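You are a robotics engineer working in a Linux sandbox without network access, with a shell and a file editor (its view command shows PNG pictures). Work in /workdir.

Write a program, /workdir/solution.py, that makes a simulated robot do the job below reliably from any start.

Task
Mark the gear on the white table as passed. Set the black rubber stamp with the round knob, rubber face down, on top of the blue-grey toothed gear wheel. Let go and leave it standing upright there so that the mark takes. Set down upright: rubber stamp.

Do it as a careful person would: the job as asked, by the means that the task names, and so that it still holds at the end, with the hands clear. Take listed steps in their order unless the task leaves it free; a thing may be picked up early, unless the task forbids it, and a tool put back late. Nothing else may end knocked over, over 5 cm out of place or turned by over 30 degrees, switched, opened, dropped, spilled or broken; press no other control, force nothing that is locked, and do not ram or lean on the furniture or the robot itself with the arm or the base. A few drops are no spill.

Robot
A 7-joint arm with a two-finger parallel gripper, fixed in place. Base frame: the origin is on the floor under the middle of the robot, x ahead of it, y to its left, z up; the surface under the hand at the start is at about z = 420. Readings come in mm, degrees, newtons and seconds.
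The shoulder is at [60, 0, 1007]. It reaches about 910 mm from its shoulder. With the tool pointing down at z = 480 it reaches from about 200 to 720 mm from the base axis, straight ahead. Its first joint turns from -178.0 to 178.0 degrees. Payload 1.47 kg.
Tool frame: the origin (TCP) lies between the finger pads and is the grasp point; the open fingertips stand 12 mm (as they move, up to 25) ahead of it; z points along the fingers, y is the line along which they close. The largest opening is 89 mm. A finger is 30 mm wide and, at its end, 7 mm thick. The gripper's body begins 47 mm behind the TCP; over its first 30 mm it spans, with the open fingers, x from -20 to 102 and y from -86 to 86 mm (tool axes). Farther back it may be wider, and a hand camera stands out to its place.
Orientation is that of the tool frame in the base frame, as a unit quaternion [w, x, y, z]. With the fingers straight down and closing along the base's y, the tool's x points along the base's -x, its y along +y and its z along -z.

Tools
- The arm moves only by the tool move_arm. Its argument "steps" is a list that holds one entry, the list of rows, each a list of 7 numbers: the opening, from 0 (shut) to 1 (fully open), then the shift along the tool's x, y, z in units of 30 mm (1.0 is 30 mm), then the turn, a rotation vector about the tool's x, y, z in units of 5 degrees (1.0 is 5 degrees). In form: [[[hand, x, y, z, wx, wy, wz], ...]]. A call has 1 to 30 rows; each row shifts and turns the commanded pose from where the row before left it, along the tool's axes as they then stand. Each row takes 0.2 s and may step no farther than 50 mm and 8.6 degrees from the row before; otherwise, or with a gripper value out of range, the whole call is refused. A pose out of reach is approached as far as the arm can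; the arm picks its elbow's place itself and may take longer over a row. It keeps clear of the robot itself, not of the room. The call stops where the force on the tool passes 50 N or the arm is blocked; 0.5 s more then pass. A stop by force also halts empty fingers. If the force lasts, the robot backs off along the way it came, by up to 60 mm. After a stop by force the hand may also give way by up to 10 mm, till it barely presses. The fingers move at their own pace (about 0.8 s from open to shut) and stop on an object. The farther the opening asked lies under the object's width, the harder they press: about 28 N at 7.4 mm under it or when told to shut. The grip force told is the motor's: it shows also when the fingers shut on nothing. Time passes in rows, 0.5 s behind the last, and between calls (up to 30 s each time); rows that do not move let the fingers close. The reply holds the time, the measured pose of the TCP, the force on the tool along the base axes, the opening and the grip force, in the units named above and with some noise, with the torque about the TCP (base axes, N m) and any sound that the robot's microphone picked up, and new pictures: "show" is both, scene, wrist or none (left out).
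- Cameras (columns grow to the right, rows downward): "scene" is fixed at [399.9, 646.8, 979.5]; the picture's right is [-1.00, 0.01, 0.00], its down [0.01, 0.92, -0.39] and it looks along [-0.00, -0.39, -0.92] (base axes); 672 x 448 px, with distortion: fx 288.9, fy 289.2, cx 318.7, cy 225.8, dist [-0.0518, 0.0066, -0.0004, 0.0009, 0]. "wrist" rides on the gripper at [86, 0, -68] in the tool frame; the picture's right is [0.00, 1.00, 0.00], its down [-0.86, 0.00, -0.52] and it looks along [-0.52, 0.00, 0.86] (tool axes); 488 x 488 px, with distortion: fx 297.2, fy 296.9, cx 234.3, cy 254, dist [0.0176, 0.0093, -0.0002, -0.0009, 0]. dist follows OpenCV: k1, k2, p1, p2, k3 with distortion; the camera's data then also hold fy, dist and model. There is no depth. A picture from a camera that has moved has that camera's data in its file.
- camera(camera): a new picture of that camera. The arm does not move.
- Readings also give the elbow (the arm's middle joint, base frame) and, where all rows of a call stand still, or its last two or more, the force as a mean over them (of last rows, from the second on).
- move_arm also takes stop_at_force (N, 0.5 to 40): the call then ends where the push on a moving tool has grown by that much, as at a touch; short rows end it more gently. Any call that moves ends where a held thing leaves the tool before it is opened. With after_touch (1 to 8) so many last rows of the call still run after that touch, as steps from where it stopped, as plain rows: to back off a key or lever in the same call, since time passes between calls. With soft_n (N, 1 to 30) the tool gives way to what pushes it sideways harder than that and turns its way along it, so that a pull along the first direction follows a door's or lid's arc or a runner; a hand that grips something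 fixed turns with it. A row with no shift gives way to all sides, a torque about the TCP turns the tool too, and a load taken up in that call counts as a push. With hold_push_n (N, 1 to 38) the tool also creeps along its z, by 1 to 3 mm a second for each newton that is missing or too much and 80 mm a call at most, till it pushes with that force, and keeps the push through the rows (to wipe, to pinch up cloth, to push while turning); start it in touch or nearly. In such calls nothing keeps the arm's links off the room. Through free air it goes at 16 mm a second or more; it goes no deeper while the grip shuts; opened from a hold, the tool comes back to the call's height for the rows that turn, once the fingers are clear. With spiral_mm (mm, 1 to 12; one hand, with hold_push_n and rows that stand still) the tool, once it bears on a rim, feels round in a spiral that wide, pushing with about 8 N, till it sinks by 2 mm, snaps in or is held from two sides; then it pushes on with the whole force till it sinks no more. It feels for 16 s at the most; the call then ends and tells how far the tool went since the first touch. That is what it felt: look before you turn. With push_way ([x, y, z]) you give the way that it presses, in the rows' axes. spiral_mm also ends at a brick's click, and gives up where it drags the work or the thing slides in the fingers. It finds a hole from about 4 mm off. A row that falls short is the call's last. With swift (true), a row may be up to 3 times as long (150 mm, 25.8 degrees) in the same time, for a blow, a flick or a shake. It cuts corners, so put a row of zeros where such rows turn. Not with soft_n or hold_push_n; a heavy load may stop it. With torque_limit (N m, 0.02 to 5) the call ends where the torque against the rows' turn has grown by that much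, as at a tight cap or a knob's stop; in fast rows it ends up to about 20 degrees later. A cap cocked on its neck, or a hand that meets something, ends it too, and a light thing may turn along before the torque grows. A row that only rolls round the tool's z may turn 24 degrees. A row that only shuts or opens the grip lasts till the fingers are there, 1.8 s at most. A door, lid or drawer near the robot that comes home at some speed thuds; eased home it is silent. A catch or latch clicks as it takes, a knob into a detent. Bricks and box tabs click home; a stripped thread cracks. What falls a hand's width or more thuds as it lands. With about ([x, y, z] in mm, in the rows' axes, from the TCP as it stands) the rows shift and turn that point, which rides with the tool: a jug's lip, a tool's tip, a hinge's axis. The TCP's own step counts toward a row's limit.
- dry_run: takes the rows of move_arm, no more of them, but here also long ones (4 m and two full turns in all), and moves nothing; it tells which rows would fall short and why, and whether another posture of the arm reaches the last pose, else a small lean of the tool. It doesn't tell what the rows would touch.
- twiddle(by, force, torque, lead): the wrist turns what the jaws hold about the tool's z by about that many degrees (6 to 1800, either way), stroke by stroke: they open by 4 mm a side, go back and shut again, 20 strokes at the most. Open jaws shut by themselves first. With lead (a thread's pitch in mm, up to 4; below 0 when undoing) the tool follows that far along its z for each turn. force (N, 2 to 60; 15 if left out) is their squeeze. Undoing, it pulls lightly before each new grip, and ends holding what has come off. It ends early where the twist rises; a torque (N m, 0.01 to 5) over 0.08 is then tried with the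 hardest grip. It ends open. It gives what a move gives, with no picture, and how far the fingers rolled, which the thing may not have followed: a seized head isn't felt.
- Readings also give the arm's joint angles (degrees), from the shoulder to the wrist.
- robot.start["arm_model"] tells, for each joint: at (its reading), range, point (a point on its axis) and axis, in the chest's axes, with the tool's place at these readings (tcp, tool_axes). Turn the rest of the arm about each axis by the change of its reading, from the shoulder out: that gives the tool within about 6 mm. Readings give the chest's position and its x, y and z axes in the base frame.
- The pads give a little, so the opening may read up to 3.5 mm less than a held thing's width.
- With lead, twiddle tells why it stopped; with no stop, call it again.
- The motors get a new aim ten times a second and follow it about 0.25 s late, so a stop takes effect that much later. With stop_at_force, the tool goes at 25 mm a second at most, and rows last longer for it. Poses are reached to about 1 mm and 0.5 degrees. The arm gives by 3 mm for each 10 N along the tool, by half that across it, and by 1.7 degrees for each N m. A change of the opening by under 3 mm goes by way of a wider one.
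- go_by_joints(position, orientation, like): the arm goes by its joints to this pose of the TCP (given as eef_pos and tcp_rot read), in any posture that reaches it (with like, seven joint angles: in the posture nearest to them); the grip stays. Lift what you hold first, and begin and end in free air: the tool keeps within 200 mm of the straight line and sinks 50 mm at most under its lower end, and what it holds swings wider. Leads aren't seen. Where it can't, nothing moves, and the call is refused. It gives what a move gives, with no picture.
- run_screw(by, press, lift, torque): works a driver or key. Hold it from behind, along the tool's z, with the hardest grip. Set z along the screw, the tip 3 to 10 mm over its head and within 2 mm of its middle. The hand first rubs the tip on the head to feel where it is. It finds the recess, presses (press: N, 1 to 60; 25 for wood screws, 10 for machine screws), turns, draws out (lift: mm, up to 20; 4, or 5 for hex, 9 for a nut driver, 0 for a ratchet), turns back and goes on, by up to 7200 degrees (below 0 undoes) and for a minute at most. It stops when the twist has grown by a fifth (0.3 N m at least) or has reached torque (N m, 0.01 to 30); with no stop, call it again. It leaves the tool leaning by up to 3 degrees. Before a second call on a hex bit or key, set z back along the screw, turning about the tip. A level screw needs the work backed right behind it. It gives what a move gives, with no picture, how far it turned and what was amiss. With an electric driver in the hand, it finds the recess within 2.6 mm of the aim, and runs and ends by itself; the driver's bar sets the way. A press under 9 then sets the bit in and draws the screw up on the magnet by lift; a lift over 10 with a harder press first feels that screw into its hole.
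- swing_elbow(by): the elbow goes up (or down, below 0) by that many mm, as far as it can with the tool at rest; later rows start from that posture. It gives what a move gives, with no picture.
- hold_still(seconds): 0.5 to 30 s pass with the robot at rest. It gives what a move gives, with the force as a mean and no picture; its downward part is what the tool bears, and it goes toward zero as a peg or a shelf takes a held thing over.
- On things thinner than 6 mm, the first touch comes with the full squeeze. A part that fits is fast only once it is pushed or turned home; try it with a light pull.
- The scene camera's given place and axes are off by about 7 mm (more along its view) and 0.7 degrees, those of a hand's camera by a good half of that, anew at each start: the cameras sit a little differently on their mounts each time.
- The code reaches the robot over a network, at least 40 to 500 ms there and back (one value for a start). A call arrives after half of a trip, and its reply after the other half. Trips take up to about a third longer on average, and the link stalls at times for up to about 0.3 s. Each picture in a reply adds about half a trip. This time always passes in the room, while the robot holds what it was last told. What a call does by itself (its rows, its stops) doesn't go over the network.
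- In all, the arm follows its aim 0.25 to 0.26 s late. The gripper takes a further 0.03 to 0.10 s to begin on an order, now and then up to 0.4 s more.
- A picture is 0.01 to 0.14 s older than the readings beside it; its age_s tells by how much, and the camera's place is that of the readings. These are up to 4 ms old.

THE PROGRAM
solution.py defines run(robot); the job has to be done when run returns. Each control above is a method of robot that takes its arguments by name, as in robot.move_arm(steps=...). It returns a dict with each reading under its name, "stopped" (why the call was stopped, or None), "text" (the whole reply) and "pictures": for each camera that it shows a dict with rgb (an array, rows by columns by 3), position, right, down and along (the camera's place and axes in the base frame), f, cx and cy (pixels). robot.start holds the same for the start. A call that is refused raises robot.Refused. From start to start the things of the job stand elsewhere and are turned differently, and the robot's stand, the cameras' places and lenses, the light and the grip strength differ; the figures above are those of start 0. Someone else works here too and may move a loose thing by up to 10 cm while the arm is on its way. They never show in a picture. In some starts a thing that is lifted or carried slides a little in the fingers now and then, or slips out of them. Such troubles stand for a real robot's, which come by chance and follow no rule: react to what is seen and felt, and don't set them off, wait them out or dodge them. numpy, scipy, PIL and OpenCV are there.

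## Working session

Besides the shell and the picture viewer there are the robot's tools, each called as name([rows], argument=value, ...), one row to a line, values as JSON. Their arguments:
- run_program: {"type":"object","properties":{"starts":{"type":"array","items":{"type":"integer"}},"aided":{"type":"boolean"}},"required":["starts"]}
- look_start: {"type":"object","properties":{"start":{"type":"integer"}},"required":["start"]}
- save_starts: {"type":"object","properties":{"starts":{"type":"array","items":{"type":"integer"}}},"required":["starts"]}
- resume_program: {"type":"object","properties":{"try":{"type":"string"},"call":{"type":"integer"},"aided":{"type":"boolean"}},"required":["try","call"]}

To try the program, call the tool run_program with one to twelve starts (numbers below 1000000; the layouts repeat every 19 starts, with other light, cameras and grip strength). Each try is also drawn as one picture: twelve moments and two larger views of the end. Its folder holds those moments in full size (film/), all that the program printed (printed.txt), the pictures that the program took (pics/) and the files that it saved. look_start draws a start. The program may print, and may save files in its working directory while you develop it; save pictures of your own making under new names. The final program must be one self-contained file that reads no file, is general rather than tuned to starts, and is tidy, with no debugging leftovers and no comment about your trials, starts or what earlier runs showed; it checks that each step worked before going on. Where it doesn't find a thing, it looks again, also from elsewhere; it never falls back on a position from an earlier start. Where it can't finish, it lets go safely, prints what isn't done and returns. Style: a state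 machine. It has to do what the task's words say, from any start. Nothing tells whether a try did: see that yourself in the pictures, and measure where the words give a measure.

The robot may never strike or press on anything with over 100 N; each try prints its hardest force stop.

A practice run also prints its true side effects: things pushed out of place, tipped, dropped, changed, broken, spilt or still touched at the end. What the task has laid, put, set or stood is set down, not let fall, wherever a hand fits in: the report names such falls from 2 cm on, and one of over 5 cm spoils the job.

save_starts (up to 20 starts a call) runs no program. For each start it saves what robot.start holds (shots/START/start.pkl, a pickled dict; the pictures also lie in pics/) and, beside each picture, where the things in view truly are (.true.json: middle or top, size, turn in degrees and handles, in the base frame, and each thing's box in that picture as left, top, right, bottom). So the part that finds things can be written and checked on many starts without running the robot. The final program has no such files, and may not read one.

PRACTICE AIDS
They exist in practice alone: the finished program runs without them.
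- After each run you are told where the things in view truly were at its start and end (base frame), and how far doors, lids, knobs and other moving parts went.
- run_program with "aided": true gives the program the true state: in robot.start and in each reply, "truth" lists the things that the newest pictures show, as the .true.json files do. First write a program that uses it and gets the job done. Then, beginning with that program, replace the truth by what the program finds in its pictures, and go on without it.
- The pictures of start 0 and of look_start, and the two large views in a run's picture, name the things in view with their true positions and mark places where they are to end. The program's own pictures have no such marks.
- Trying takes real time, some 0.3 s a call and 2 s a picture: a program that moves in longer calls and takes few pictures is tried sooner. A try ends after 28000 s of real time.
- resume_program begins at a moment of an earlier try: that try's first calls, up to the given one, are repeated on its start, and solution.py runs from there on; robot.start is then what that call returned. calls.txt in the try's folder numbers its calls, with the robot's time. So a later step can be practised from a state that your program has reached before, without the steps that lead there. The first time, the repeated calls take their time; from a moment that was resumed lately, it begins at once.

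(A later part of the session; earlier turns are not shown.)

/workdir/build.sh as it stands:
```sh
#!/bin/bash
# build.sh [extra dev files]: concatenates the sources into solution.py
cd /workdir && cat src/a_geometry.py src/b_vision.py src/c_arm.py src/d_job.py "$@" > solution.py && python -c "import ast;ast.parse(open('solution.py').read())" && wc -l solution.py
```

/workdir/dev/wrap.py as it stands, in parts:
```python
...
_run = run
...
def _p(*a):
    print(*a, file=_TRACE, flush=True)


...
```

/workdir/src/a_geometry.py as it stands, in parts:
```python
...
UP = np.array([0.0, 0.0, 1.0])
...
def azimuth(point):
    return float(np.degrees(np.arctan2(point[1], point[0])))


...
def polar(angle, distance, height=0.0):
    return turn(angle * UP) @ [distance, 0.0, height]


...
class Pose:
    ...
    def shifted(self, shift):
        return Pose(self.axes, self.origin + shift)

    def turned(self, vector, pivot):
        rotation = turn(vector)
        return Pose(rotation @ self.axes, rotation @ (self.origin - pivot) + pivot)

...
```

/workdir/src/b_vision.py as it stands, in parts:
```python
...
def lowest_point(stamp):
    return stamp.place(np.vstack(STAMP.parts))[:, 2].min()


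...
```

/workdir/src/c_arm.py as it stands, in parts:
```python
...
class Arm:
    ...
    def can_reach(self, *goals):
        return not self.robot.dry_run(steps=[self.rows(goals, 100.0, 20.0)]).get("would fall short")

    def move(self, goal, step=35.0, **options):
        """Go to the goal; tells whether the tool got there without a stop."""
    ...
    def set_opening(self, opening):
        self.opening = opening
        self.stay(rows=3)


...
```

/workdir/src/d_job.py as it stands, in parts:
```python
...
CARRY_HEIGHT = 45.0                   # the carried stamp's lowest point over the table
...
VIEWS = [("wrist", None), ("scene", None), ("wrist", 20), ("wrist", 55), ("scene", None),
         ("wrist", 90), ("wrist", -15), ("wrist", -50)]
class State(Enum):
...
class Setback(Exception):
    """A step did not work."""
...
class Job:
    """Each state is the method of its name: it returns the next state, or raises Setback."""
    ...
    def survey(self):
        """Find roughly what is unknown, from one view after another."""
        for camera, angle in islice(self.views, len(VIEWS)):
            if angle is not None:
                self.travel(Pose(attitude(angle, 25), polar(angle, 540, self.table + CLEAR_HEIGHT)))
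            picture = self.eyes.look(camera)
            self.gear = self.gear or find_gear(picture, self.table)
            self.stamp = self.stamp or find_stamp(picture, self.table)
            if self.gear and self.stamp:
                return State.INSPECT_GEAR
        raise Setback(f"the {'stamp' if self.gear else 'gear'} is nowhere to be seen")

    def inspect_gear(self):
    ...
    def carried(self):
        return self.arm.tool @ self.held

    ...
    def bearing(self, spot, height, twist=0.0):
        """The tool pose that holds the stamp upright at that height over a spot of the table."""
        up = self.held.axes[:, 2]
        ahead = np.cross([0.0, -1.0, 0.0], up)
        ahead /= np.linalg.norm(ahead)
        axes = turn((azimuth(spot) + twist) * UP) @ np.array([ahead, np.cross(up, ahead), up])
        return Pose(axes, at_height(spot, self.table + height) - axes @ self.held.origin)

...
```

```bash
cd /workdir && python dev/summ.py 011; cut -c1-230 runs/011_start44/trace.txt
```

```text
011_start41 ([-1.0, -2.0, 52.0], 0) minhits [0.58, 0.97] None 3 SLID 0 SHORT 0 ["'the stamp is not where it was seen')"]  
011_start42 ([-3.0, -2.0, 52.0], 0) minhits [0.63, 0.93] None 1 SLID 0 SHORT 0 ["'the stamp has moved')", "'the gear is not under the stamp')"]  
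011_start43 ([0.0, 3.0, 52.0], 0) minhits [0.65, 0.76] None 1 SLID 1 SHORT 0 ["'the stamp has moved')"]  
011_start44 ([-1.0, -1.0, 52.0], 0) minhits [0.62, 0.7] None 0 SLID 0 SHORT 0 ["'the stamp has moved')", "'the stamp has slipped out of the fingers')", "'the stamp has slipped out of the fingers')"]  
011_start45 ([-2.0, -2.0, 52.0], 0) minhits [0.68, 0.75] None 1 SLID 0 SHORT 0 ["'the stamp has moved')", "'the stamp has slipped out of the fingers')", "'the gear is not under the stamp')"]  
011_start46 ([-1.0, 1.0, 52.0], 0) minhits [0.69, 0.84] None 1 SLID 0 SHORT 0 ["'the stamp has moved')"]  
011_start47 ([-1.0, 0.0, 52.0], 0) minhits [0.58, 0.87] None 0 SLID 0 SHORT 0 ["'the stamp has moved')"]  [([0.0, 0.0, -5.0], 1, 31.8), ([0.0, -0.0, -5.0], 1, 31.0)]
011_start48 ([0.0, 2.0, 52.0], 0) minhits [0.69, 0.75] None 1 SLID 0 SHORT 0 ["'the stamp has moved')"]  
011_start49 ([0.0, 0.0, 52.0], 0) minhits [0.69, 0.74] None 0 SLID 1 SHORT 0 ["'the stamp has moved')"]  [([-0.0, 1.0, -8.0], 1, 30.8), ([0.0, 1.0, -9.0], 1, 30.8)]
011_start50 ([1.0, -1.0, 52.0], 0) minhits [0.64, 0.85] None 1 SLID 0 SHORT 0 ["'the stamp has moved')"]  
011_start51 ([1.0, 1.0, 52.0], 0) minhits [0.62, 0.92] None 0 SLID 0 SHORT 0 ["'the stamp has moved')"]  
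011_start58 ([0.0, 2.0, 52.0], 0) minhits [0.63, 0.85] None 1 SLID 1 SHORT 0 ["'the stamp has moved')", "'the stamp has slipped out of the fingers')"]  [([0.0, 1.0, 6.0], 0, 30.6), ([-0.0, 1.0, 6.0], 1, 30.6)]
SURVEY
   0.8 1 w [156 352 730] w 89.1 0.0 F [0.5, 0.0, 0.2] q [  73   12    2  150   -1   17 -104] ('S', [427.0, 71.0, 459.0], -129.0, 0) ('G', [481.0, 484.0, 433.0])   
       find_gear [486.  485.9 431.3] yaw 0 tilt 0.0 h1.00 m0.00 b1.75 0.1s 
       find_stamp [428.3  70.7 458.6] yaw -129 tilt 0.1 h0.77 m0.00 b1.37 3.0s 
DEV SHIFT gear [-45. -56.   0.]
INSPECT_GEAR
   8.0 19 n [442 429 601] w 89.1 0.1 F [0.8, 0.1, 0.2] q [ 67  61 -20  94  35  31 -18] ('S', [427.0, 71.0, 459.0], -129.0, 0) ('G', [481.0, 484.0, 433.0])   
   8.8 1 w [442 429 601] w 89.1 0.0 F [-0.2, -0.4, 0.1] q [ 67  61 -20  94  35  31 -18] ('S', [427.0, 71.0, 459.0], -129.0, 0) ('G', [481.0, 484.0, 433.0])   
       find_gear [481.6 483.8 433.9] yaw 0 tilt 0.0 h1.00 m0.00 b1.61 0.1s 
DEV SHIFT stamp [16. 52.  0.]
INSPECT_STAMP
   11.4 10 n [444 122 602] w 89.1 0.1 F [0.7, -0.6, -0.3] q [ 39  45 -12 130  58  10 -42] ('S', [427.0, 71.0, 459.0], -129.0, 0) ('G', [481.0, 484.0, 433.0])   
   12.2 1 w [444 122 602] w 89.1 0.1 F [0.5, -0.6, -0.4] q [ 40  45 -13 130  57  10 -42] ('S', [427.0, 71.0, 459.0], -129.0, 0) ('G', [481.0, 484.0, 433.0])   
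       find_stamp [427.4  70.4 459. ] yaw 51 tilt 0.1 h1.00 m0.00 b1.54 1.3s 
DEV SHIFT stamp [-84.  14.   0.]
DESCEND
   15.1 4 n [343  84 590] w 89.1 0.1 F [0.7, -0.8, -0.4] q [-19  64  36 154  35 -55 -41] ('S', [427.0, 71.0, 459.0], -129.0, 0) ('G', [481.0, 484.0, 433.0])   
   18.3 6 n [344  85 538] w 89.1 0.1 F [0.3, 0.1, -0.6] q [ -2  68  19 148  20 -52 -21] ('S', [427.0, 71.0, 459.0], -129.0, 0) ('G', [481.0, 484.0, 433.0])   
   19.0 1 w [344  85 538] w 89.1 0.0 F [-0.3, -0.6, -0.8] q [ -2  68  19 148  20 -52 -21] ('S', [427.0, 71.0, 459.0], -129.0, 0) ('G', [481.0, 484.0, 433.0])   
       find_stamp [427.8  70.4 459.7] yaw -128 tilt 0.6 h1.00 m0.00 b1.36 1.2s 
!! Setback('the stamp has moved')
RECOVER
   21.2 2 n [344  85 538] w 89.1 0.0 F [-0.2, 0.5, -0.2] q [ -2  68  19 148  20 -52 -21] ('S', [427.0, 71.0, 459.0], -129.0, 0) ('G', [481.0, 484.0, 433.0])   
   22.4 3 n [344  85 538] w 89.1 0.1 F [0.6, -0.3, 0.4] q [ -2  68  19 148  20 -52 -21] ('S', [427.0, 71.0, 459.0], -129.0, 0) ('G', [481.0, 484.0, 433.0])   
   23.7 4 n [344  86 602] w 89.1 0.1 F [-0.4, -0.2, 1.7] q [ -2  53  22 158  25 -47 -20] ('S', [427.0, 71.0, 459.0], -129.0, 0) ('G', [481.0, 484.0, 433.0])   
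INSPECT_STAMP
   24.9 3 n [428  71 598] w 89.1 0.1 F [-0.2, 0.5, 0.2] q [ 17  42   0 138  38   0 -29] ('S', [427.0, 71.0, 459.0], -129.0, 0) ('G', [481.0, 484.0, 433.0])   
   25.6 1 w [428  71 598] w 89.1 0.1 F [0.1, 0.7, 0.5] q [ 18  42   0 138  37   0 -29] ('S', [427.0, 71.0, 459.0], -129.0, 0) ('G', [481.0, 484.0, 433.0])   
       find_stamp [427.3  70.5 459. ] yaw 51 tilt 0.0 h1.00 m0.00 b1.41 0.1s 
DESCEND
   26.8 2 n [426  71 593] w 89.1 0.1 F [0.2, -0.4, -0.2] q [ -6  51  21 145  30 -32 -31] ('S', [427.0, 71.0, 459.0], -129.0, 0) ('G', [481.0, 484.0, 433.0])   
   29.5 6 n [427  69 538] w 89.1 0.0 F [-0.8, 0.2, 1.3] q [ -6  64  20 138  26 -38 -32] ('S', [427.0, 71.0, 459.0], -129.0, 0) ('G', [481.0, 484.0, 433.0])   
   30.3 1 w [426  69 538] w 89.1 0.1 F [-0.2, -1.0, -0.3] q [ -6  64  20 138  26 -38 -32] ('S', [427.0, 71.0, 459.0], -129.0, 0) ('G', [481.0, 484.0, 433.0])   
       find_stamp [427.4  70.6 458.9] yaw 51 tilt 0.3 h1.00 m0.00 b1.51 0.0s 
   33.1 6 n [428  70 483] w 89.1 0.0 F [-0.5, -0.1, 0.7] q [ -5  74  17 128  22 -39 -31] ('S', [427.0, 71.0, 459.0], -129.0, 0) ('G', [481.0, 484.0, 433.0])   
   33.9 1 w [428  70 483] w 89.1 0.0 F [-0.2, 0.5, 0.0] q [ -5  74  17 128  22 -39 -31] ('S', [427.0, 71.0, 459.0], -129.0, 0) ('G', [481.0, 484.0, 433.0])   
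       find_stamp [427.9  71.  459.7] yaw 51 tilt 0.1 h0.99 m0.00 b1.59 0.0s 
GRIP
   35.7 3 n [428  70 483] w 30.5 19.6 F [0.0, 1.6, 0.6] q [ -5  74  17 128  22 -39 -31] ('S', [427.0, 70.0, 459.0], -128.0, 0) ('G', [481.0, 484.0, 433.0])   
DEV SHIFT gear [ 71. -55.   0.]
LIFT
   37.1 4 n [429  70 527] w 30.5 19.6 F [-0.6, -0.5, 0.3] q [ -7  66  20 135  26 -38 -34] ('S', [428.0, 70.0, 503.0], -128.0, 0) ('G', [481.0, 484.0, 433.0])   
CARRY
   43.7 28 n [550 429 530] w 0.0 14.9 F [0.8, -0.1, 0.5] q [ 54  78 -13  75  36  15 -19] ('S', [611.0, 348.0, 436.0], -100.0, 89) ('G', [481.0, 484.0, 433.0]) stopped in row 28: the held thing left the tool; the command  
!! Setback('the stamp has slipped out of the fingers')
RECOVER
   44.6 2 n [550 429 530] w 0.0 14.5 F [0.2, -0.6, 0.5] q [ 54  78 -13  75  36  15 -19] ('S', [611.0, 348.0, 436.0], -100.0, 89) ('G', [481.0, 484.0, 433.0])   
   46.6 3 n [550 429 530] w 88.7 0.1 F [0.0, 0.5, -0.2] q [ 54  78 -13  75  36  15 -19] ('S', [611.0, 348.0, 436.0], -100.0, 89) ('G', [481.0, 484.0, 433.0])   
   48.1 4 n [551 428 600] w 88.7 0.2 F [0.3, -0.1, 0.2] q [ 55  66 -14  86  35  17 -19] ('S', [611.0, 348.0, 436.0], -100.0, 89) ('G', [481.0, 484.0, 433.0])   
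INSPECT_STAMP
   49.0 1 n [550 431 601] w 88.7 0.1 F [0.1, -0.2, -0.5] q [ 56  68 -17  80  32  27 -16] ('S', [611.0, 348.0, 436.0], -100.0, 89) ('G', [481.0, 484.0, 433.0])   
   49.8 1 w [550 431 601] w 88.7 0.1 F [-0.2, -0.7, -1.0] q [ 56  68 -17  80  32  27 -16] ('S', [611.0, 348.0, 436.0], -100.0, 89) ('G', [481.0, 484.0, 433.0])   
       find_stamp [613.6 345.6 432.5] yaw -100 tilt 87.9 h0.90 m0.01 b1.35 1.5s 
   dry: short
   dry: short
   dry: short
DESCEND
   53.2 7 n [631 343 564] w 88.7 0.1 F [-0.1, -0.2, -0.1] q [ 59  81 -32  74  41  23  27] ('S', [611.0, 348.0, 436.0], -100.0, 89) ('G', [481.0, 484.0, 433.0])   
   56.1 6 n [631 343 507] w 88.7 0.0 F [-0.2, 0.0, 0.1] q [ 57  92 -33  63  42  23  30] ('S', [611.0, 348.0, 436.0], -100.0, 89) ('G', [481.0, 484.0, 433.0])   
   56.8 1 w [631 342 506] w 88.7 0.0 F [-0.5, 0.2, -1.0] q [ 57  92 -33  63  42  23  30] ('S', [611.0, 348.0, 436.0], -100.0, 89) ('G', [481.0, 484.0, 433.0])   
       find_stamp [612.4 347.7 436. ] yaw -100 tilt 88.2 h0.99 m0.00 b1.51 0.0s 
   59.6 6 n [631 344 452] w 88.7 0.0 F [-0.7, -0.8, -0.2] q [ 52 104 -35  46  39  26  38] ('S', [611.0, 348.0, 436.0], -100.0, 89) ('G', [481.0, 484.0, 433.0])   
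   60.4 1 w [631 344 452] w 88.7 0.0 F [0.1, -0.1, -0.4] q [ 52 104 -35  46  39  26  38] ('S', [611.0, 348.0, 436.0], -100.0, 89) ('G', [481.0, 484.0, 433.0])   
       find_stamp [611.7 347.7 435.6] yaw -100 tilt 89.3 h0.70 m0.00 b1.62 5.1s 
GRIP
   65.9 3 n [631 344 452] w 31.9 19.3 F [-0.1, 0.3, 0.9] q [ 52 104 -35  46  39  26  37] ('S', [611.0, 348.0, 436.0], -100.0, 89) ('G', [481.0, 484.0, 433.0])   
LIFT
   67.2 4 n [631 344 499] w 31.9 19.9 F [0.2, 0.6, -0.9] q [ 56  93 -32  61  41  23  32] ('S', [610.0, 348.0, 483.0], -100.0, 89) ('G', [481.0, 484.0, 433.0])   
SET_ASIDE
   70.3 12 n [578 317 496] w 31.9 19.4 F [0.7, -0.2, 0.4] q [ 16  79  15  83   9  10 -72] ('S', [574.0, 296.0, 481.0], -10.0, 89) ('G', [481.0, 484.0, 433.0])   
   75.8 27 n [578 317 452] w 31.9 19.4 F [-0.5, 0.4, 0.8] q [ 17  88  15  73   8  10 -72] ('S', [575.0, 296.0, 436.0], -10.0, 89) ('G', [481.0, 484.0, 433.0]) stopped in row 25: the force on the tool changed by as much   
   77.5 3 n [578 317 452] w 88.6 0.1 F [0.4, 0.0, 0.5] q [ 17  88  15  73   8  10 -72] ('S', [575.0, 296.0, 436.0], -10.0, 89) ('G', [481.0, 484.0, 433.0])   
   79.9 8 n [579 319 602] w 88.6 0.1 F [-0.1, -0.4, 0.3] q [ 14  61  16  97   8  13 -68] ('S', [575.0, 296.0, 436.0], -10.0, 89) ('G', [481.0, 484.0, 433.0])   
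INSPECT_GEAR
   82.4 6 n [553 428 600] w 88.6 0.1 F [-0.3, 0.5, 0.7] q [ 51  67 -11  82  21  23  -9] ('S', [575.0, 296.0, 436.0], -10.0, 89) ('G', [481.0, 484.0, 433.0])   
   83.1 1 w [553 428 600] w 88.6 0.0 F [0.1, -0.6, 0.0] q [ 51  67 -11  82  21  23  -9] ('S', [575.0, 296.0, 436.0], -10.0, 89) ('G', [481.0, 484.0, 433.0])   
       find_gear [480.8 483.5 432.8] yaw 0 tilt 0.0 h1.00 m0.00 b1.55 0.1s 
INSPECT_STAMP
   84.6 4 n [577 318 600] w 88.6 0.1 F [-0.9, 0.7, -0.1] q [ 44  64 -14  85  23  34 -11] ('S', [575.0, 296.0, 436.0], -10.0, 89) ('G', [481.0, 484.0, 433.0])   
   86.1 1 w [577 317 600] w 88.6 0.1 F [0.1, -0.4, -0.2] q [ 44  64 -14  84  23  35 -11] ('S', [575.0, 296.0, 436.0], -10.0, 89) ('G', [481.0, 484.0, 433.0])   
       find_stamp [575.9 296.9 436.3] yaw -10 tilt 87.5 h0.99 m0.00 b1.43 0.0s 
   dry: short
   dry: short
DESCEND
   90.6 18 n [580 317 560] w 88.6 0.1 F [0.2, -0.1, 0.4] q [ 56  76 -32  77  52  41 105] ('S', [575.0, 296.0, 436.0], -10.0, 89) ('G', [481.0, 484.0, 433.0])   
   93.3 6 n [579 317 506] w 88.6 0.0 F [-1.1, -0.5, 0.3] q [ 53  85 -30  69  51  39 107] ('S', [575.0, 296.0, 436.0], -10.0, 89) ('G', [481.0, 484.0, 433.0])   
   94.0 1 w [579 317 506] w 88.6 0.0 F [0.1, -0.1, 0.7] q [ 53  85 -30  69  51  39 107] ('S', [575.0, 296.0, 436.0], -10.0, 89) ('G', [481.0, 484.0, 433.0])   
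       find_stamp [574.6 296.5 435.5] yaw 170 tilt 88.2 h0.86 m0.10 b1.25 3.3s 
   100.0 6 n [579 317 450] w 88.6 0.1 F [0.4, 0.5, 1.1] q [ 50  95 -28  57  50  38 109] ('S', [575.0, 296.0, 436.0], -10.0, 89) ('G', [481.0, 484.0, 433.0])   
   100.8 1 w [579 317 450] w 88.6 0.1 F [-0.2, 0.6, -1.2] q [ 50  95 -28  57  50  38 109] ('S', [575.0, 296.0, 436.0], -10.0, 89) ('G', [481.0, 484.0, 433.0])   
       find_stamp [574.7 296.8 435.4] yaw 170 tilt 88.1 h0.86 m0.10 b0.98 3.2s 
GRIP
   105.8 3 n [579 317 450] w 31.7 19.9 F [-0.4, 0.4, 0.6] q [ 50  95 -28  57  50  38 109] ('S', [575.0, 296.0, 436.0], -10.0, 89) ('G', [481.0, 484.0, 433.0])   
LIFT
   107.2 4 n [578 318 496] w 31.7 19.7 F [-0.9, 0.8, -1.1] q [ 54  87 -30  67  53  39 106] ('S', [574.0, 297.0, 481.0], -10.0, 89) ('G', [481.0, 484.0, 433.0])   
SET_ASIDE
   110.2 12 n [526 289 496] w 31.7 20.4 F [-0.5, -0.1, -1.4] q [ 46  74 -14  88  37  23  18] ('S', [546.0, 285.0, 481.0], 79.0, 89) ('G', [481.0, 484.0, 433.0])   
   115.8 28 n [526 289 450] w 31.7 19.6 F [-1.3, 0.1, 0.5] q [ 45  83 -13  80  36  22  19] ('S', [547.0, 285.0, 436.0], 79.0, 89) ('G', [481.0, 484.0, 433.0]) stopped in row 25: the force on the tool changed by as much   
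   117.5 3 n [526 289 450] w 89.0 0.1 F [0.2, 0.5, 0.9] q [ 45  83 -13  80  36  22  19] ('S', [547.0, 285.0, 436.0], 79.0, 89) ('G', [481.0, 484.0, 433.0])   
   119.8 8 n [526 290 598] w 89.0 0.0 F [0.7, 0.1, -0.8] q [ 50  58 -17 101  34  27  19] ('S', [547.0, 285.0, 436.0], 79.0, 89) ('G', [481.0, 484.0, 433.0])   
INSPECT_GEAR
   122.1 8 n [481 484 600] w 89.0 0.0 F [0.9, 0.7, 0.4] q [ 57  66 -10  80  16  30  -6] ('S', [547.0, 285.0, 436.0], 79.0, 89) ('G', [481.0, 484.0, 433.0])   
   122.9 1 w [481 484 600] w 89.0 0.1 F [0.2, 0.0, 0.3] q [ 57  66 -10  80  16  29  -5] ('S', [547.0, 285.0, 436.0], 79.0, 89) ('G', [481.0, 484.0, 433.0])   
       find_gear [481.3 482.8 433.4] yaw -0 tilt 0.0 h1.00 m0.00 b1.64 0.1s 
INSPECT_STAMP
   125.0 7 n [524 288 602] w 89.0 0.0 F [-0.6, 0.3, -0.1] q [ 43  55 -11 103  23  24 -12] ('S', [547.0, 285.0, 436.0], 79.0, 89) ('G', [481.0, 484.0, 433.0])   
   125.7 1 w [524 288 601] w 89.0 0.2 F [-0.5, 0.1, 0.2] q [ 43  55 -11 103  22  24 -12] ('S', [547.0, 285.0, 436.0], 79.0, 89) ('G', [481.0, 484.0, 433.0])   
       find_stamp [547.4 285.3 436.9] yaw -100 tilt 90.6 h0.82 m0.14 b1.34 3.1s 
DESCEND
   131.4 9 n [520 289 562] w 89.0 0.0 F [0.2, 0.2, -0.1] q [ 66  83 -10  93  77 -40  -3] ('S', [547.0, 285.0, 436.0], 79.0, 89) ('G', [481.0, 484.0, 433.0])   
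   134.2 6 n [520 290 506] w 89.0 0.0 F [0.4, 0.8, 1.4] q [ 65  95  -9  78  81 -40  -6] ('S', [547.0, 285.0, 436.0], 79.0, 89) ('G', [481.0, 484.0, 433.0])   
   134.9 1 w [520 290 506] w 89.0 0.1 F [-1.4, -0.3, -0.8] q [ 65  95  -9  78  81 -40  -6] ('S', [547.0, 285.0, 436.0], 79.0, 89) ('G', [481.0, 484.0, 433.0])   
       find_stamp [547.4 284.6 436.8] yaw 79 tilt 88.6 h0.85 m0.03 b1.33 0.0s 
   137.8 6 n [521 291 452] w 89.0 0.1 F [0.7, -0.4, 0.7] q [ 61 110  -6  53  89 -43 -21] ('S', [547.0, 285.0, 436.0], 79.0, 89) ('G', [481.0, 484.0, 433.0])   
   138.6 1 w [521 291 451] w 89.0 0.1 F [-0.5, 1.0, 0.0] q [ 61 110  -6  54  89 -43 -21] ('S', [547.0, 285.0, 436.0], 79.0, 89) ('G', [481.0, 484.0, 433.0])   
       find_stamp [547.5 284.6 437.3] yaw 79 tilt 85.3 h0.98 m0.01 b1.41 0.0s 
GRIP
   140.4 3 n [521 291 452] w 31.8 19.5 F [0.2, -0.2, 0.0] q [ 61 110  -6  54  89 -43 -21] ('S', [548.0, 286.0, 436.0], 78.0, 89) ('G', [481.0, 484.0, 433.0])   
LIFT
   141.8 4 n [520 290 497] w 0.0 16.3 F [-0.4, 0.0, -0.6] q [ 65  97 -10  75  84 -40  -8] ('S', [542.0, 288.0, 436.0], 76.0, 89) ('G', [481.0, 484.0, 433.0])   
!! Setback('the stamp has slipped out of the fingers')
RECOVER
   142.5 2 n [520 291 497] w 0.0 16.4 F [-0.4, -0.3, -0.6] q [ 65  98 -10  75  84 -40  -8] ('S', [542.0, 288.0, 436.0], 76.0, 89) ('G', [481.0, 484.0, 433.0]) stopped in row 1: the held thing left the tool; the commande  
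   144.5 3 n [520 291 497] w 88.7 0.1 F [0.9, -0.3, 0.0] q [ 65  98 -10  75  84 -40  -8] ('S', [542.0, 288.0, 436.0], 76.0, 89) ('G', [481.0, 484.0, 433.0])   
   146.2 6 n [521 290 600] w 88.7 0.0 F [0.2, -0.1, -0.6] q [ 67  76 -11  99  77 -40  -2] ('S', [542.0, 288.0, 436.0], 76.0, 89) ('G', [481.0, 484.0, 433.0])   
INSPECT_STAMP
   148.6 9 n [526 291 601] w 88.7 0.1 F [0.2, -0.3, -0.2] q [ 44  56 -11 102  23  24 -12] ('S', [542.0, 288.0, 436.0], 76.0, 89) ('G', [481.0, 484.0, 433.0])   
   149.3 1 w [526 291 601] w 88.7 0.0 F [-0.3, 0.3, 0.3] q [ 44  56 -11 102  23  24 -12] ('S', [542.0, 288.0, 436.0], 76.0, 89) ('G', [481.0, 484.0, 433.0])   
       find_stamp [542.3 288.5 437.6] yaw 76 tilt 88.7 h0.80 m0.15 b1.34 3.1s 
DESCEND
   155.1 9 n [515 295 562] w 88.7 0.1 F [0.1, 0.1, -0.1] q [ 74  86 -18  87  97 -31 -12] ('S', [542.0, 288.0, 436.0], 76.0, 89) ('G', [481.0, 484.0, 433.0])   
   157.9 6 n [517 294 506] w 88.7 0.1 F [-0.3, 0.3, -0.3] q [ 69  97 -14  70  99 -37 -19] ('S', [542.0, 288.0, 436.0], 76.0, 89) ('G', [481.0, 484.0, 433.0])   
   158.7 1 w [517 295 507] w 88.7 0.0 F [-0.7, 0.4, -0.2] q [ 69  97 -14  70  99 -37 -19] ('S', [542.0, 288.0, 436.0], 76.0, 89) ('G', [481.0, 484.0, 433.0])   
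       find_stamp [541.7 288.2 437.3] yaw 76 tilt 85.2 h0.98 m0.01 b1.29 0.1s 
   161.6 6 n [516 295 451] w 88.7 0.0 F [-1.1, -0.7, 1.3] q [ 61 114  -6  40 102 -44 -35] ('S', [542.0, 288.0, 436.0], 76.0, 89) ('G', [481.0, 484.0, 433.0])   
   162.3 1 w [516 294 450] w 88.7 0.2 F [0.5, -0.5, 0.1] q [ 61 114  -6  41 102 -44 -34] ('S', [542.0, 288.0, 436.0], 76.0, 89) ('G', [481.0, 484.0, 433.0])   
       find_stamp [541.9 288.2 437.3] yaw 76 tilt 84.5 h0.98 m0.01 b1.41 0.1s 
GRIP
   164.2 3 n [516 294 450] w 31.5 19.4 F [0.6, -0.7, -0.1] q [ 61 114  -6  41 102 -44 -34] ('S', [542.0, 288.0, 436.0], 76.0, 89) ('G', [481.0, 484.0, 433.0])   
LIFT
   165.6 4 n [516 293 498] w 31.5 19.8 F [0.1, 0.0, -0.5] q [ 69  99 -14  68 100 -36 -19] ('S', [541.0, 287.0, 483.0], 76.0, 89) ('G', [481.0, 484.0, 433.0])   
SET_ASIDE
   169.7 17 n [438  74 531] w 31.5 20.4 F [0.3, 0.4, -0.6] q [17 66 -6 97 10 52 -6] ('S', [426.0, 73.0, 503.0], 99.0, 5) ('G', [481.0, 484.0, 433.0])   
   175.2 27 n [437  74 488] w 31.5 19.7 F [0.0, -0.4, 0.3] q [16 73 -6 91 10 51 -5] ('S', [425.0, 73.0, 460.0], 99.0, 5) ('G', [481.0, 484.0, 433.0]) stopped in row 24: the force on the tool changed by as much   
   176.9 3 n [437  74 488] w 88.9 0.0 F [-0.3, 0.4, 0.3] q [16 73 -6 91 10 51 -5] ('S', [427.0, 72.0, 459.0], 98.0, 0) ('G', [481.0, 484.0, 433.0])   
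   178.9 6 n [436  72 601] w 88.9 0.0 F [-0.1, -1.3, -0.8] q [ 17  54  -7 106   9  56  -5] ('S', [427.0, 72.0, 459.0], 98.0, 0) ('G', [481.0, 484.0, 433.0])   
INSPECT_GEAR
   183.0 14 n [483 484 598] w 88.9 0.1 F [-0.2, 0.3, 0.2] q [48 66  1 80 -2 29  5] ('S', [427.0, 72.0, 459.0], 98.0, 0) ('G', [481.0, 484.0, 433.0])   
   184.5 1 w [481 484 598] w 88.9 0.0 F [-0.6, -0.4, 0.6] q [48 66  1 80 -2 29  5] ('S', [427.0, 72.0, 459.0], 98.0, 0) ('G', [481.0, 484.0, 433.0])   
       find_gear [481.2 482.7 433.4] yaw -0 tilt 0.0 h1.00 m0.00 b1.64 0.1s 
INSPECT_STAMP
   188.4 15 n [427  73 602] w 88.9 0.1 F [-0.2, -0.6, 0.1] q [ 12  41   0 141   7  -2  -4] ('S', [427.0, 72.0, 459.0], 98.0, 0) ('G', [481.0, 484.0, 433.0])   
   189.2 1 w [427  73 602] w 88.9 0.0 F [-0.6, 0.1, 0.1] q [ 12  41   0 141   7  -2  -4] ('S', [427.0, 72.0, 459.0], 98.0, 0) ('G', [481.0, 484.0, 433.0])   
       find_stamp [427.   71.7 458.6] yaw -82 tilt 0.1 h1.00 m0.00 b1.39 0.0s 
DESCEND
   190.3 2 n [426  72 591] w 88.9 0.1 F [0.1, -0.1, -0.8] q [  9  48   3 147   6 -29  -4] ('S', [427.0, 72.0, 459.0], 98.0, 0) ('G', [481.0, 484.0, 433.0])   
   193.0 6 n [426  70 535] w 88.9 0.0 F [0.0, 0.6, -0.4] q [  9  61   3 139   5 -34  -4] ('S', [427.0, 72.0, 459.0], 98.0, 0) ('G', [481.0, 484.0, 433.0])   
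   193.8 1 w [426  70 536] w 88.9 0.0 F [-0.3, -0.4, -0.4] q [  9  61   3 139   5 -34  -4] ('S', [427.0, 72.0, 459.0], 98.0, 0) ('G', [481.0, 484.0, 433.0])   
       find_stamp [426.8  71.9 459.2] yaw -82 tilt 0.2 h1.00 m0.00 b1.48 0.1s 
   196.6 6 n [426  75 482] w 88.9 0.0 F [-0.3, 0.6, 0.7] q [ 10  72   3 130   5 -36  -4] ('S', [427.0, 72.0, 459.0], 98.0, 0) ('G', [481.0, 484.0, 433.0])   
   197.3 1 w [426  75 483] w 88.9 0.1 F [0.5, 0.6, -0.4] q [ 10  72   3 130   5 -36  -4] ('S', [427.0, 72.0, 459.0], 98.0, 0) ('G', [481.0, 484.0, 433.0])   
       find_stamp [427.1  72.2 459.2] yaw -82 tilt 0.2 h0.99 m0.00 b1.62 0.0s 
GRIP
   199.2 3 n [426  74 482] w 31.1 19.6 F [-0.2, 0.3, -0.4] q [  9  72   3 130   4 -37  -4] ('S', [426.0, 74.0, 459.0], 98.0, 0) ('G', [481.0, 484.0, 433.0])   
LIFT
   200.7 4 n [427  73 528] w 31.1 19.5 F [0.0, -0.8, -0.4] q [  9  62   3 138   4 -35  -4] ('S', [426.0, 73.0, 504.0], 98.0, 0) ('G', [481.0, 484.0, 433.0])   
CARRY
   207.5 30 n [484 467 527] w 31.1 19.9 F [0.0, 0.0, -0.5] q [51 74 -3 84  8  8 -1] ('S', [484.0, 467.0, 503.0], 132.0, 0) ('G', [481.0, 484.0, 433.0])   
   208.4 1 n [482 483 528] w 31.1 20.0 F [0.2, 1.1, -0.6] q [52 76 -3 81  8 10 -1] ('S', [481.0, 482.0, 504.0], 134.0, 0) ('G', [481.0, 484.0, 433.0])   
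ALIGN
   209.2 1 w [482 483 527] w 31.1 20.1 F [0.1, 0.2, 0.4] q [52 76 -3 81  8 10 -1] ('S', [481.0, 482.0, 504.0], 134.0, 0) ('G', [481.0, 484.0, 433.0])   
       follow_held_stamp [481.9 482.9 504.1] yaw -46 tilt 0.0 h0.47 m0.03 b1.59 0.4s 
       find_gear [481.4 483.4 434. ] yaw -0 tilt 0.0 h0.62 m0.02 b1.66 0.1s 
SET_DOWN
   212.4 15 n [481 483 508] w 31.1 19.6 F [-0.4, -0.5, 0.9] q [52 79 -3 77  8  9 -1] ('S', [480.0, 483.0, 485.0], 134.0, 0) ('G', [481.0, 484.0, 433.0]) stopped in row 11: the force on the tool changed by as much   
   213.2 1 w [481 483 508] w 31.1 20.1 F [0.5, -0.1, -0.4] q [52 79 -3 77  8  9 -1] ('S', [480.0, 483.0, 485.0], 134.0, 0) ('G', [481.0, 484.0, 433.0])   
       find_gear [481.3 483.3 434.3] yaw -0 tilt 0.0 h0.64 m0.02 b1.65 0.0s 
   215.1 3 n [481 483 508] w 89.0 0.0 F [0.6, -0.7, -0.8] q [52 79 -3 77  8  9 -1] ('S', [480.0, 483.0, 485.0], 134.0, 0) ('G', [481.0, 484.0, 433.0])   
   216.8 5 n [482 482 601] w 89.0 0.0 F [-0.6, 0.2, 0.9] q [52 63 -3 91  7 12 -1] ('S', [480.0, 483.0, 485.0], 134.0, 0) ('G', [481.0, 484.0, 433.0])   
VERIFY
   217.8 2 n [481 484 601] w 89.0 0.1 F [0.4, 0.8, -1.1] q [52 66 -4 81  7 29  0] ('S', [480.0, 483.0, 485.0], 134.0, 0) ('G', [481.0, 484.0, 433.0])   
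   219.4 5 n [480 484 600] w 89.0 0.1 F [-0.5, -0.1, 0.4] q [52 66 -4 81  7 28  0] ('S', [480.0, 483.0, 485.0], 134.0, 0) ('G', [481.0, 484.0, 433.0])   
   220.1 1 w [480 484 600] w 89.0 0.0 F [-0.3, -0.3, 0.0] q [52 66 -4 81  7 28  0] ('S', [480.0, 483.0, 485.0], 134.0, 0) ('G', [481.0, 484.0, 433.0])   
       find_gear [481.  482.7 433.2] yaw 0 tilt 0.0 h0.86 m0.01 b1.63 0.1s 
       find_stamp [480.5 482.2 485.4] yaw -47 tilt 0.5 h0.87 m0.03 b1.33 0.0s 
WITHDRAW
   221.8 4 n [481 484 711] w 89.0 0.1 F [0.2, 0.5, 1.0] q [53 50 -5 88  5 36  1] ('S', [480.0, 483.0, 485.0], 134.0, 0) ('G', [481.0, 484.0, 433.0])   
```

View /workdir/runs/011_start44/film.png

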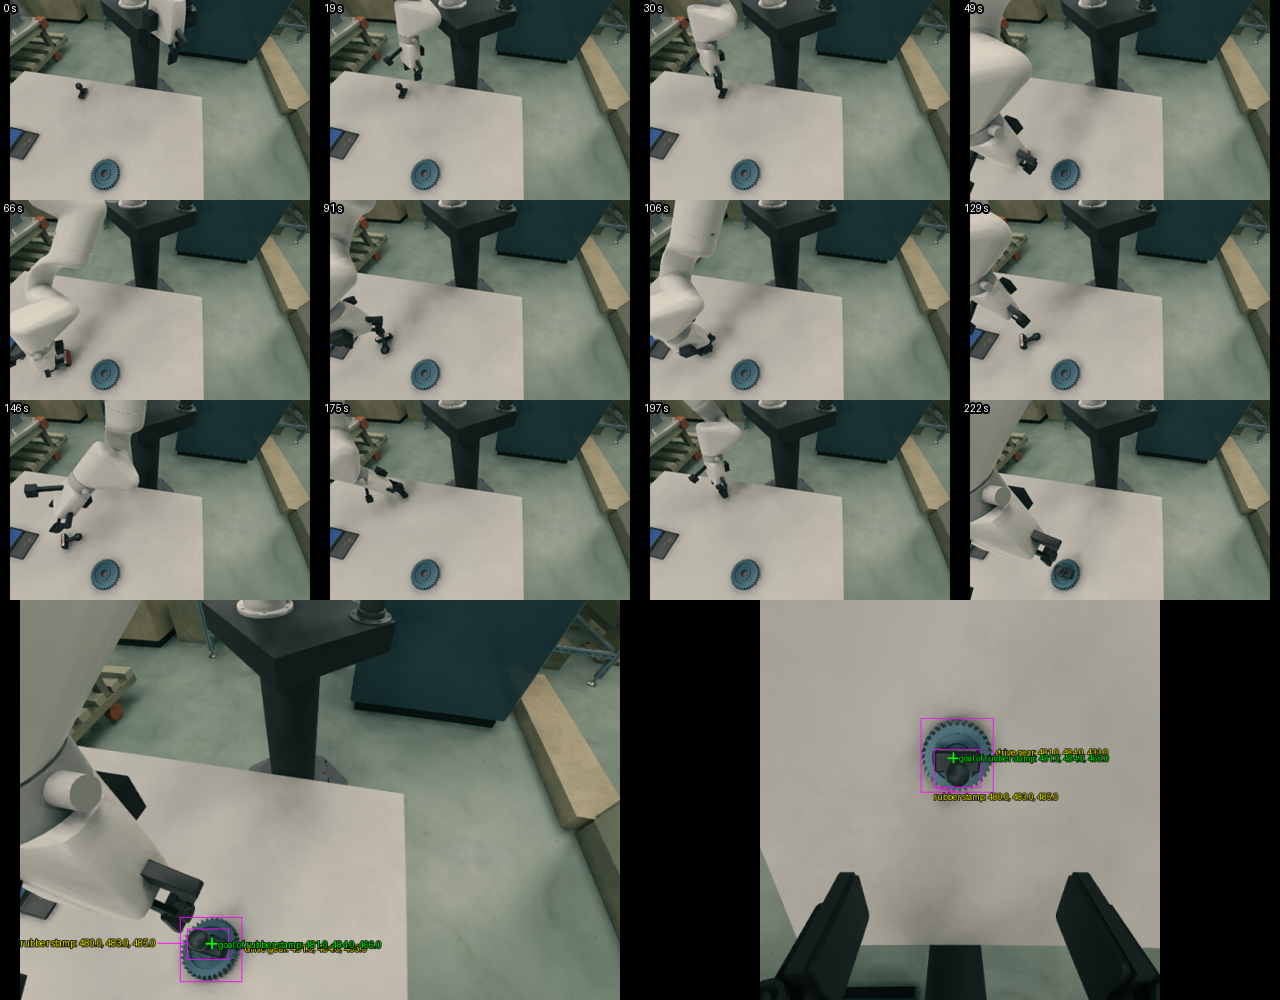

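```bash
cd /workdir && cat > dev/tr.sh <<'EOF'
#!/bin/bash
# short trace
sed -E "s/ q \[[^]]*\]//; s/ F \[[^]]*\]//; s/\('G'.*433.0\]\)//; s/\.0([],])/\1/g; s/  +/ /g" /workdir/runs/$1/trace.txt | cut -c1-150
EOF
chmod +x dev/tr.sh; dev/tr.sh 011_start58 | head -20; echo ....; dev/tr.sh 011_start41 | head -36; echo ....; dev/tr.sh 011_start42 | sed -n '/^CARRY/,/^SET_DOWN/p'; for s in 45 58; do dev/tr.sh 011_start$s | grep -A1 '^CARRY' | head -2; done
```

```text
SURVEY
 0.8 1 w [474 78 645] w 88.9 0.1 ('S', [417, -141, 459], 66, 0) 
 find_gear [676.6 15.6 430.8] yaw 0 tilt 0.0 h1.00 m0.00 b1.48 0.1s 
 find_stamp None 4.0s
 4.9 1 s [474 78 645] w 88.9 0.1 ('S', [417, -141, 459], 66, 0) 
 find_stamp [ 433.9 -131.9 449. ] yaw -113 tilt 0.3 h1.00 m0.00 b1.41 0.9s 
DEV SHIFT gear [74. 19. 0.]
INSPECT_GEAR
 11.4 24 n [751 34 600] w 88.9 0.1 ('S', [417, -141, 459], 66, 0) 
 12.2 1 w [751 35 600] w 88.9 0.1 ('S', [417, -141, 459], 66, 0) 
 find_gear [674.3 17.2 432. ] yaw -0 tilt 0.0 h1.00 m0.00 b1.66 0.1s 
DEV SHIFT stamp [64. -6. 0.]
INSPECT_STAMP
 15.8 10 n [ 498 -136 598] w 88.9 0.0 ('S', [417, -141, 459], 66, 0) 
 17.4 1 w [ 497 -137 598] w 88.9 0.1 ('S', [417, -141, 459], 66, 0) 
 find_stamp [ 416.1 -140.4 456.4] yaw -115 tilt 0.7 h0.99 m0.00 b1.41 1.2s 
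DEV SHIFT stamp [39. 37. 0.]
DESCEND
 20.1 2 n [ 454 -104 590] w 88.9 0.1 ('S', [417, -141, 459], 66, 0) 
 23.0 6 n [ 458 -105 534] w 88.9 0.1 ('S', [417, -141, 459], 66, 0) 
....
SURVEY
 0.8 1 w [219 371 673] w 88.9 0.1 ('S', [433, 594, 459], 33, 0) 
 find_gear [268.8 496.3 432.7] yaw 0 tilt 0.0 h1.00 m0.00 b1.55 0.1s 
 find_stamp None 4.0s
 4.4 1 s [219 371 673] w 88.9 0.1 ('S', [433, 594, 459], 33, 0) 
 find_stamp [435.4 588.5 470.5] yaw -148 tilt 1.6 h1.00 m0.00 b1.23 1.0s 
DEV SHIFT gear [-52. 46. 0.]
INSPECT_GEAR
 8.9 15 n [216 541 600] w 88.9 0.2 ('S', [433, 594, 459], 33, 0) 
 9.7 1 w [216 542 600] w 88.9 0.1 ('S', [433, 594, 459], 33, 0) 
 find_gear [265.7 494.9 433.4] yaw 0 tilt 0.0 h1.00 m0.00 b1.77 0.1s 
DEV SHIFT stamp [-70. -54. 0.]
INSPECT_STAMP
 11.5 5 n [366 533 601] w 88.9 0.0 ('S', [433, 594, 459], 33, 0) 
 12.3 1 w [366 532 601] w 88.9 0.1 ('S', [433, 594, 459], 33, 0) 
 find_stamp [433. 592.8 460. ] yaw 32 tilt 0.3 h1.00 m0.00 b1.27 1.1s 
DEV SHIFT stamp [ 85. -25. 0.]
DESCEND
 15.9 5 n [519 571 594] w 88.9 0.0 ('S', [433, 594, 459], 33, 0) 
 19.4 6 n [517 566 536] w 88.9 0.1 ('S', [433, 594, 459], 33, 0) 
 20.2 1 w [517 566 536] w 88.9 0.1 ('S', [433, 594, 459], 33, 0) 
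 find_stamp None 3.9s
!! Setback('the stamp is not where it was seen')
RECOVER
 24.4 2 n [517 566 536] w 88.9 0.0 ('S', [433, 594, 459], 33, 0) 
 25.6 3 n [517 566 536] w 88.9 0.0 ('S', [433, 594, 459], 33, 0) 
 26.9 4 n [516 566 601] w 88.9 0.0 ('S', [433, 594, 459], 33, 0) 
SURVEY
 30.1 13 n [508 186 711] w 88.9 0.1 ('S', [433, 594, 459], 33, 0) 
 30.9 1 w [509 185 711] w 88.9 0.0 ('S', [433, 594, 459], 33, 0) 
 find_stamp None 3.2s
 36.6 10 n [309 440 710] w 88.9 0.1 ('S', [433, 594, 459], 33, 0) 
 37.4 1 w [308 440 711] w 88.9 0.2 ('S', [433, 594, 459], 33, 0) 
 find_stamp [432.8 593.4 457.2] yaw 32 tilt 0.7 h1.00 m0.00 b1.30 2.0s 
INSPECT_GEAR
 40.3 4 n [268 497 600] w 88.9 0.1 ('S', [433, 594, 459], 33, 0) 
....
CARRY
 38.7 18 n [413 548 526] w 31.6 27.7 ('S', [413, 548, 504], 48, 1) 
ALIGN
 39.5 1 w [413 548 526] w 31.6 28.5 ('S', [413, 548, 504], 48, 1) 
 follow_held_stamp [413. 548.2 504.5] yaw -131 tilt 0.2 h0.54 m0.00 b1.48 0.7s 
 find_gear None 0.2s
 40.9 1 s [413 548 526] w 31.6 28.4 ('S', [413, 548, 504], 48, 1) 
 find_gear [403.2 503.3 434.9] yaw -0 tilt 0.0 h1.00 m0.00 b1.92 0.0s 
!! Setback('the gear is not under the stamp')
RECOVER
 42.0 2 n [413 548 526] w 31.6 28.1 ('S', [413, 548, 504], 48, 1) 
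LIFT
 42.8 1 n [413 548 526] w 31.6 27.5 ('S', [413, 548, 504], 48, 1) 
CARRY
 44.1 3 n [404 504 526] w 31.6 28.0 ('S', [403, 504, 504], 47, 1) 
ALIGN
 44.9 1 w [404 504 526] w 31.6 29.0 ('S', [403, 504, 504], 46, 1) 
 follow_held_stamp [403.8 503.8 504.3] yaw -133 tilt 0.1 h0.52 m0.01 b1.49 0.3s 
 find_gear [399.7 485.9 433. ] yaw -0 tilt 0.0 h0.63 m0.01 b1.59 0.1s 
 46.4 2 n [398 484 526] w 31.6 27.4 ('S', [398, 484, 504], 46, 1) 
 47.2 1 w [399 484 526] w 31.6 28.0 ('S', [398, 484, 504], 46, 1) 
 follow_held_stamp [398.8 484.4 504.3] yaw -134 tilt 0.5 h0.50 m0.00 b1.49 0.3s 
 find_gear [399.5 486.2 433.6] yaw -0 tilt 0.0 h0.69 m0.01 b1.55 0.1s 
SET_DOWN
CARRY
 42.2 28 n [234 472 524] w 0.1 16.5 ('S', [254, 413, 459], 44, 0) stopped in row 18: the held thing left the tool; the command 
CARRY
 47.8 25 n [576 -12 524] w 0.0 21.0 ('S', [582, -8, 459], 71, 0) stopped in row 17: the held thing left the tool; the command 
```

```bash
cd /workdir && cat > dev/scn_topple.py <<'EOF'


def _dev_run(robot):
    rng = np.random.default_rng(int(abs(robot.start['pictures']['scene']['position'][0]) * 1000))
    def once(self):
        Job.carry = carry
        pads = [t['centre'] for r in _LOG for t in r.get('truth', []) if t['name'] == 'ink pad']
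        home = self.carried.origin
        for _ in range(30):
            centre = self.gear.origin if not pads or rng.random() < .65 else np.array(pads[-1])
            spot = centre + polar(azimuth(home - centre) + rng.uniform(-80, 80), rng.uniform(45, 135))
            goal = self.bearing(spot, CARRY_HEIGHT)
            stamp = goal @ self.held
            way = azimuth(centre - spot) + rng.uniform(-100, 100)
            tilted = goal.turned(polar(way + 90, rng.uniform(32, 42)), stamp.origin)
            tilted = tilted.shifted((self.table + 36 - lowest_point(tilted @ self.held)) * UP)
            if self.arm.can_reach(goal, tilted): break
        _p('DEV TOPPLE at', (spot - centre).round(), 'way', round(way))
        self.arm.move(goal, step=30)
        self.arm.move(tilted, step=30)
        self.arm.set_opening(1.0)
        raise Setback('dev topple')
    carry = Job.carry
    Job.carry = once
    _run(robot)
EOF
python - <<'EOF'
p='/workdir/src/d_job.py'; s=open(p).read()
def rep(a,b):
    global s
    assert s.count(a)==1,a
    s=s.replace(a,b)
rep("in islice(self.views, len(VIEWS)):","in islice(self.views, 2 * len(VIEWS)):")
rep('''        raise Setback(f"the {'stamp' if self.gear else 'gear'} is nowhere to be seen")
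''','''        print(f"The {'stamp' if self.gear else 'gear'} is nowhere to be seen.")
        return State.GIVE_UP
''')
open(p,'w').write(s)
EOF
./build.sh dev/wrap.py dev/scn_topple.py
```

```text
950 solution.py
```

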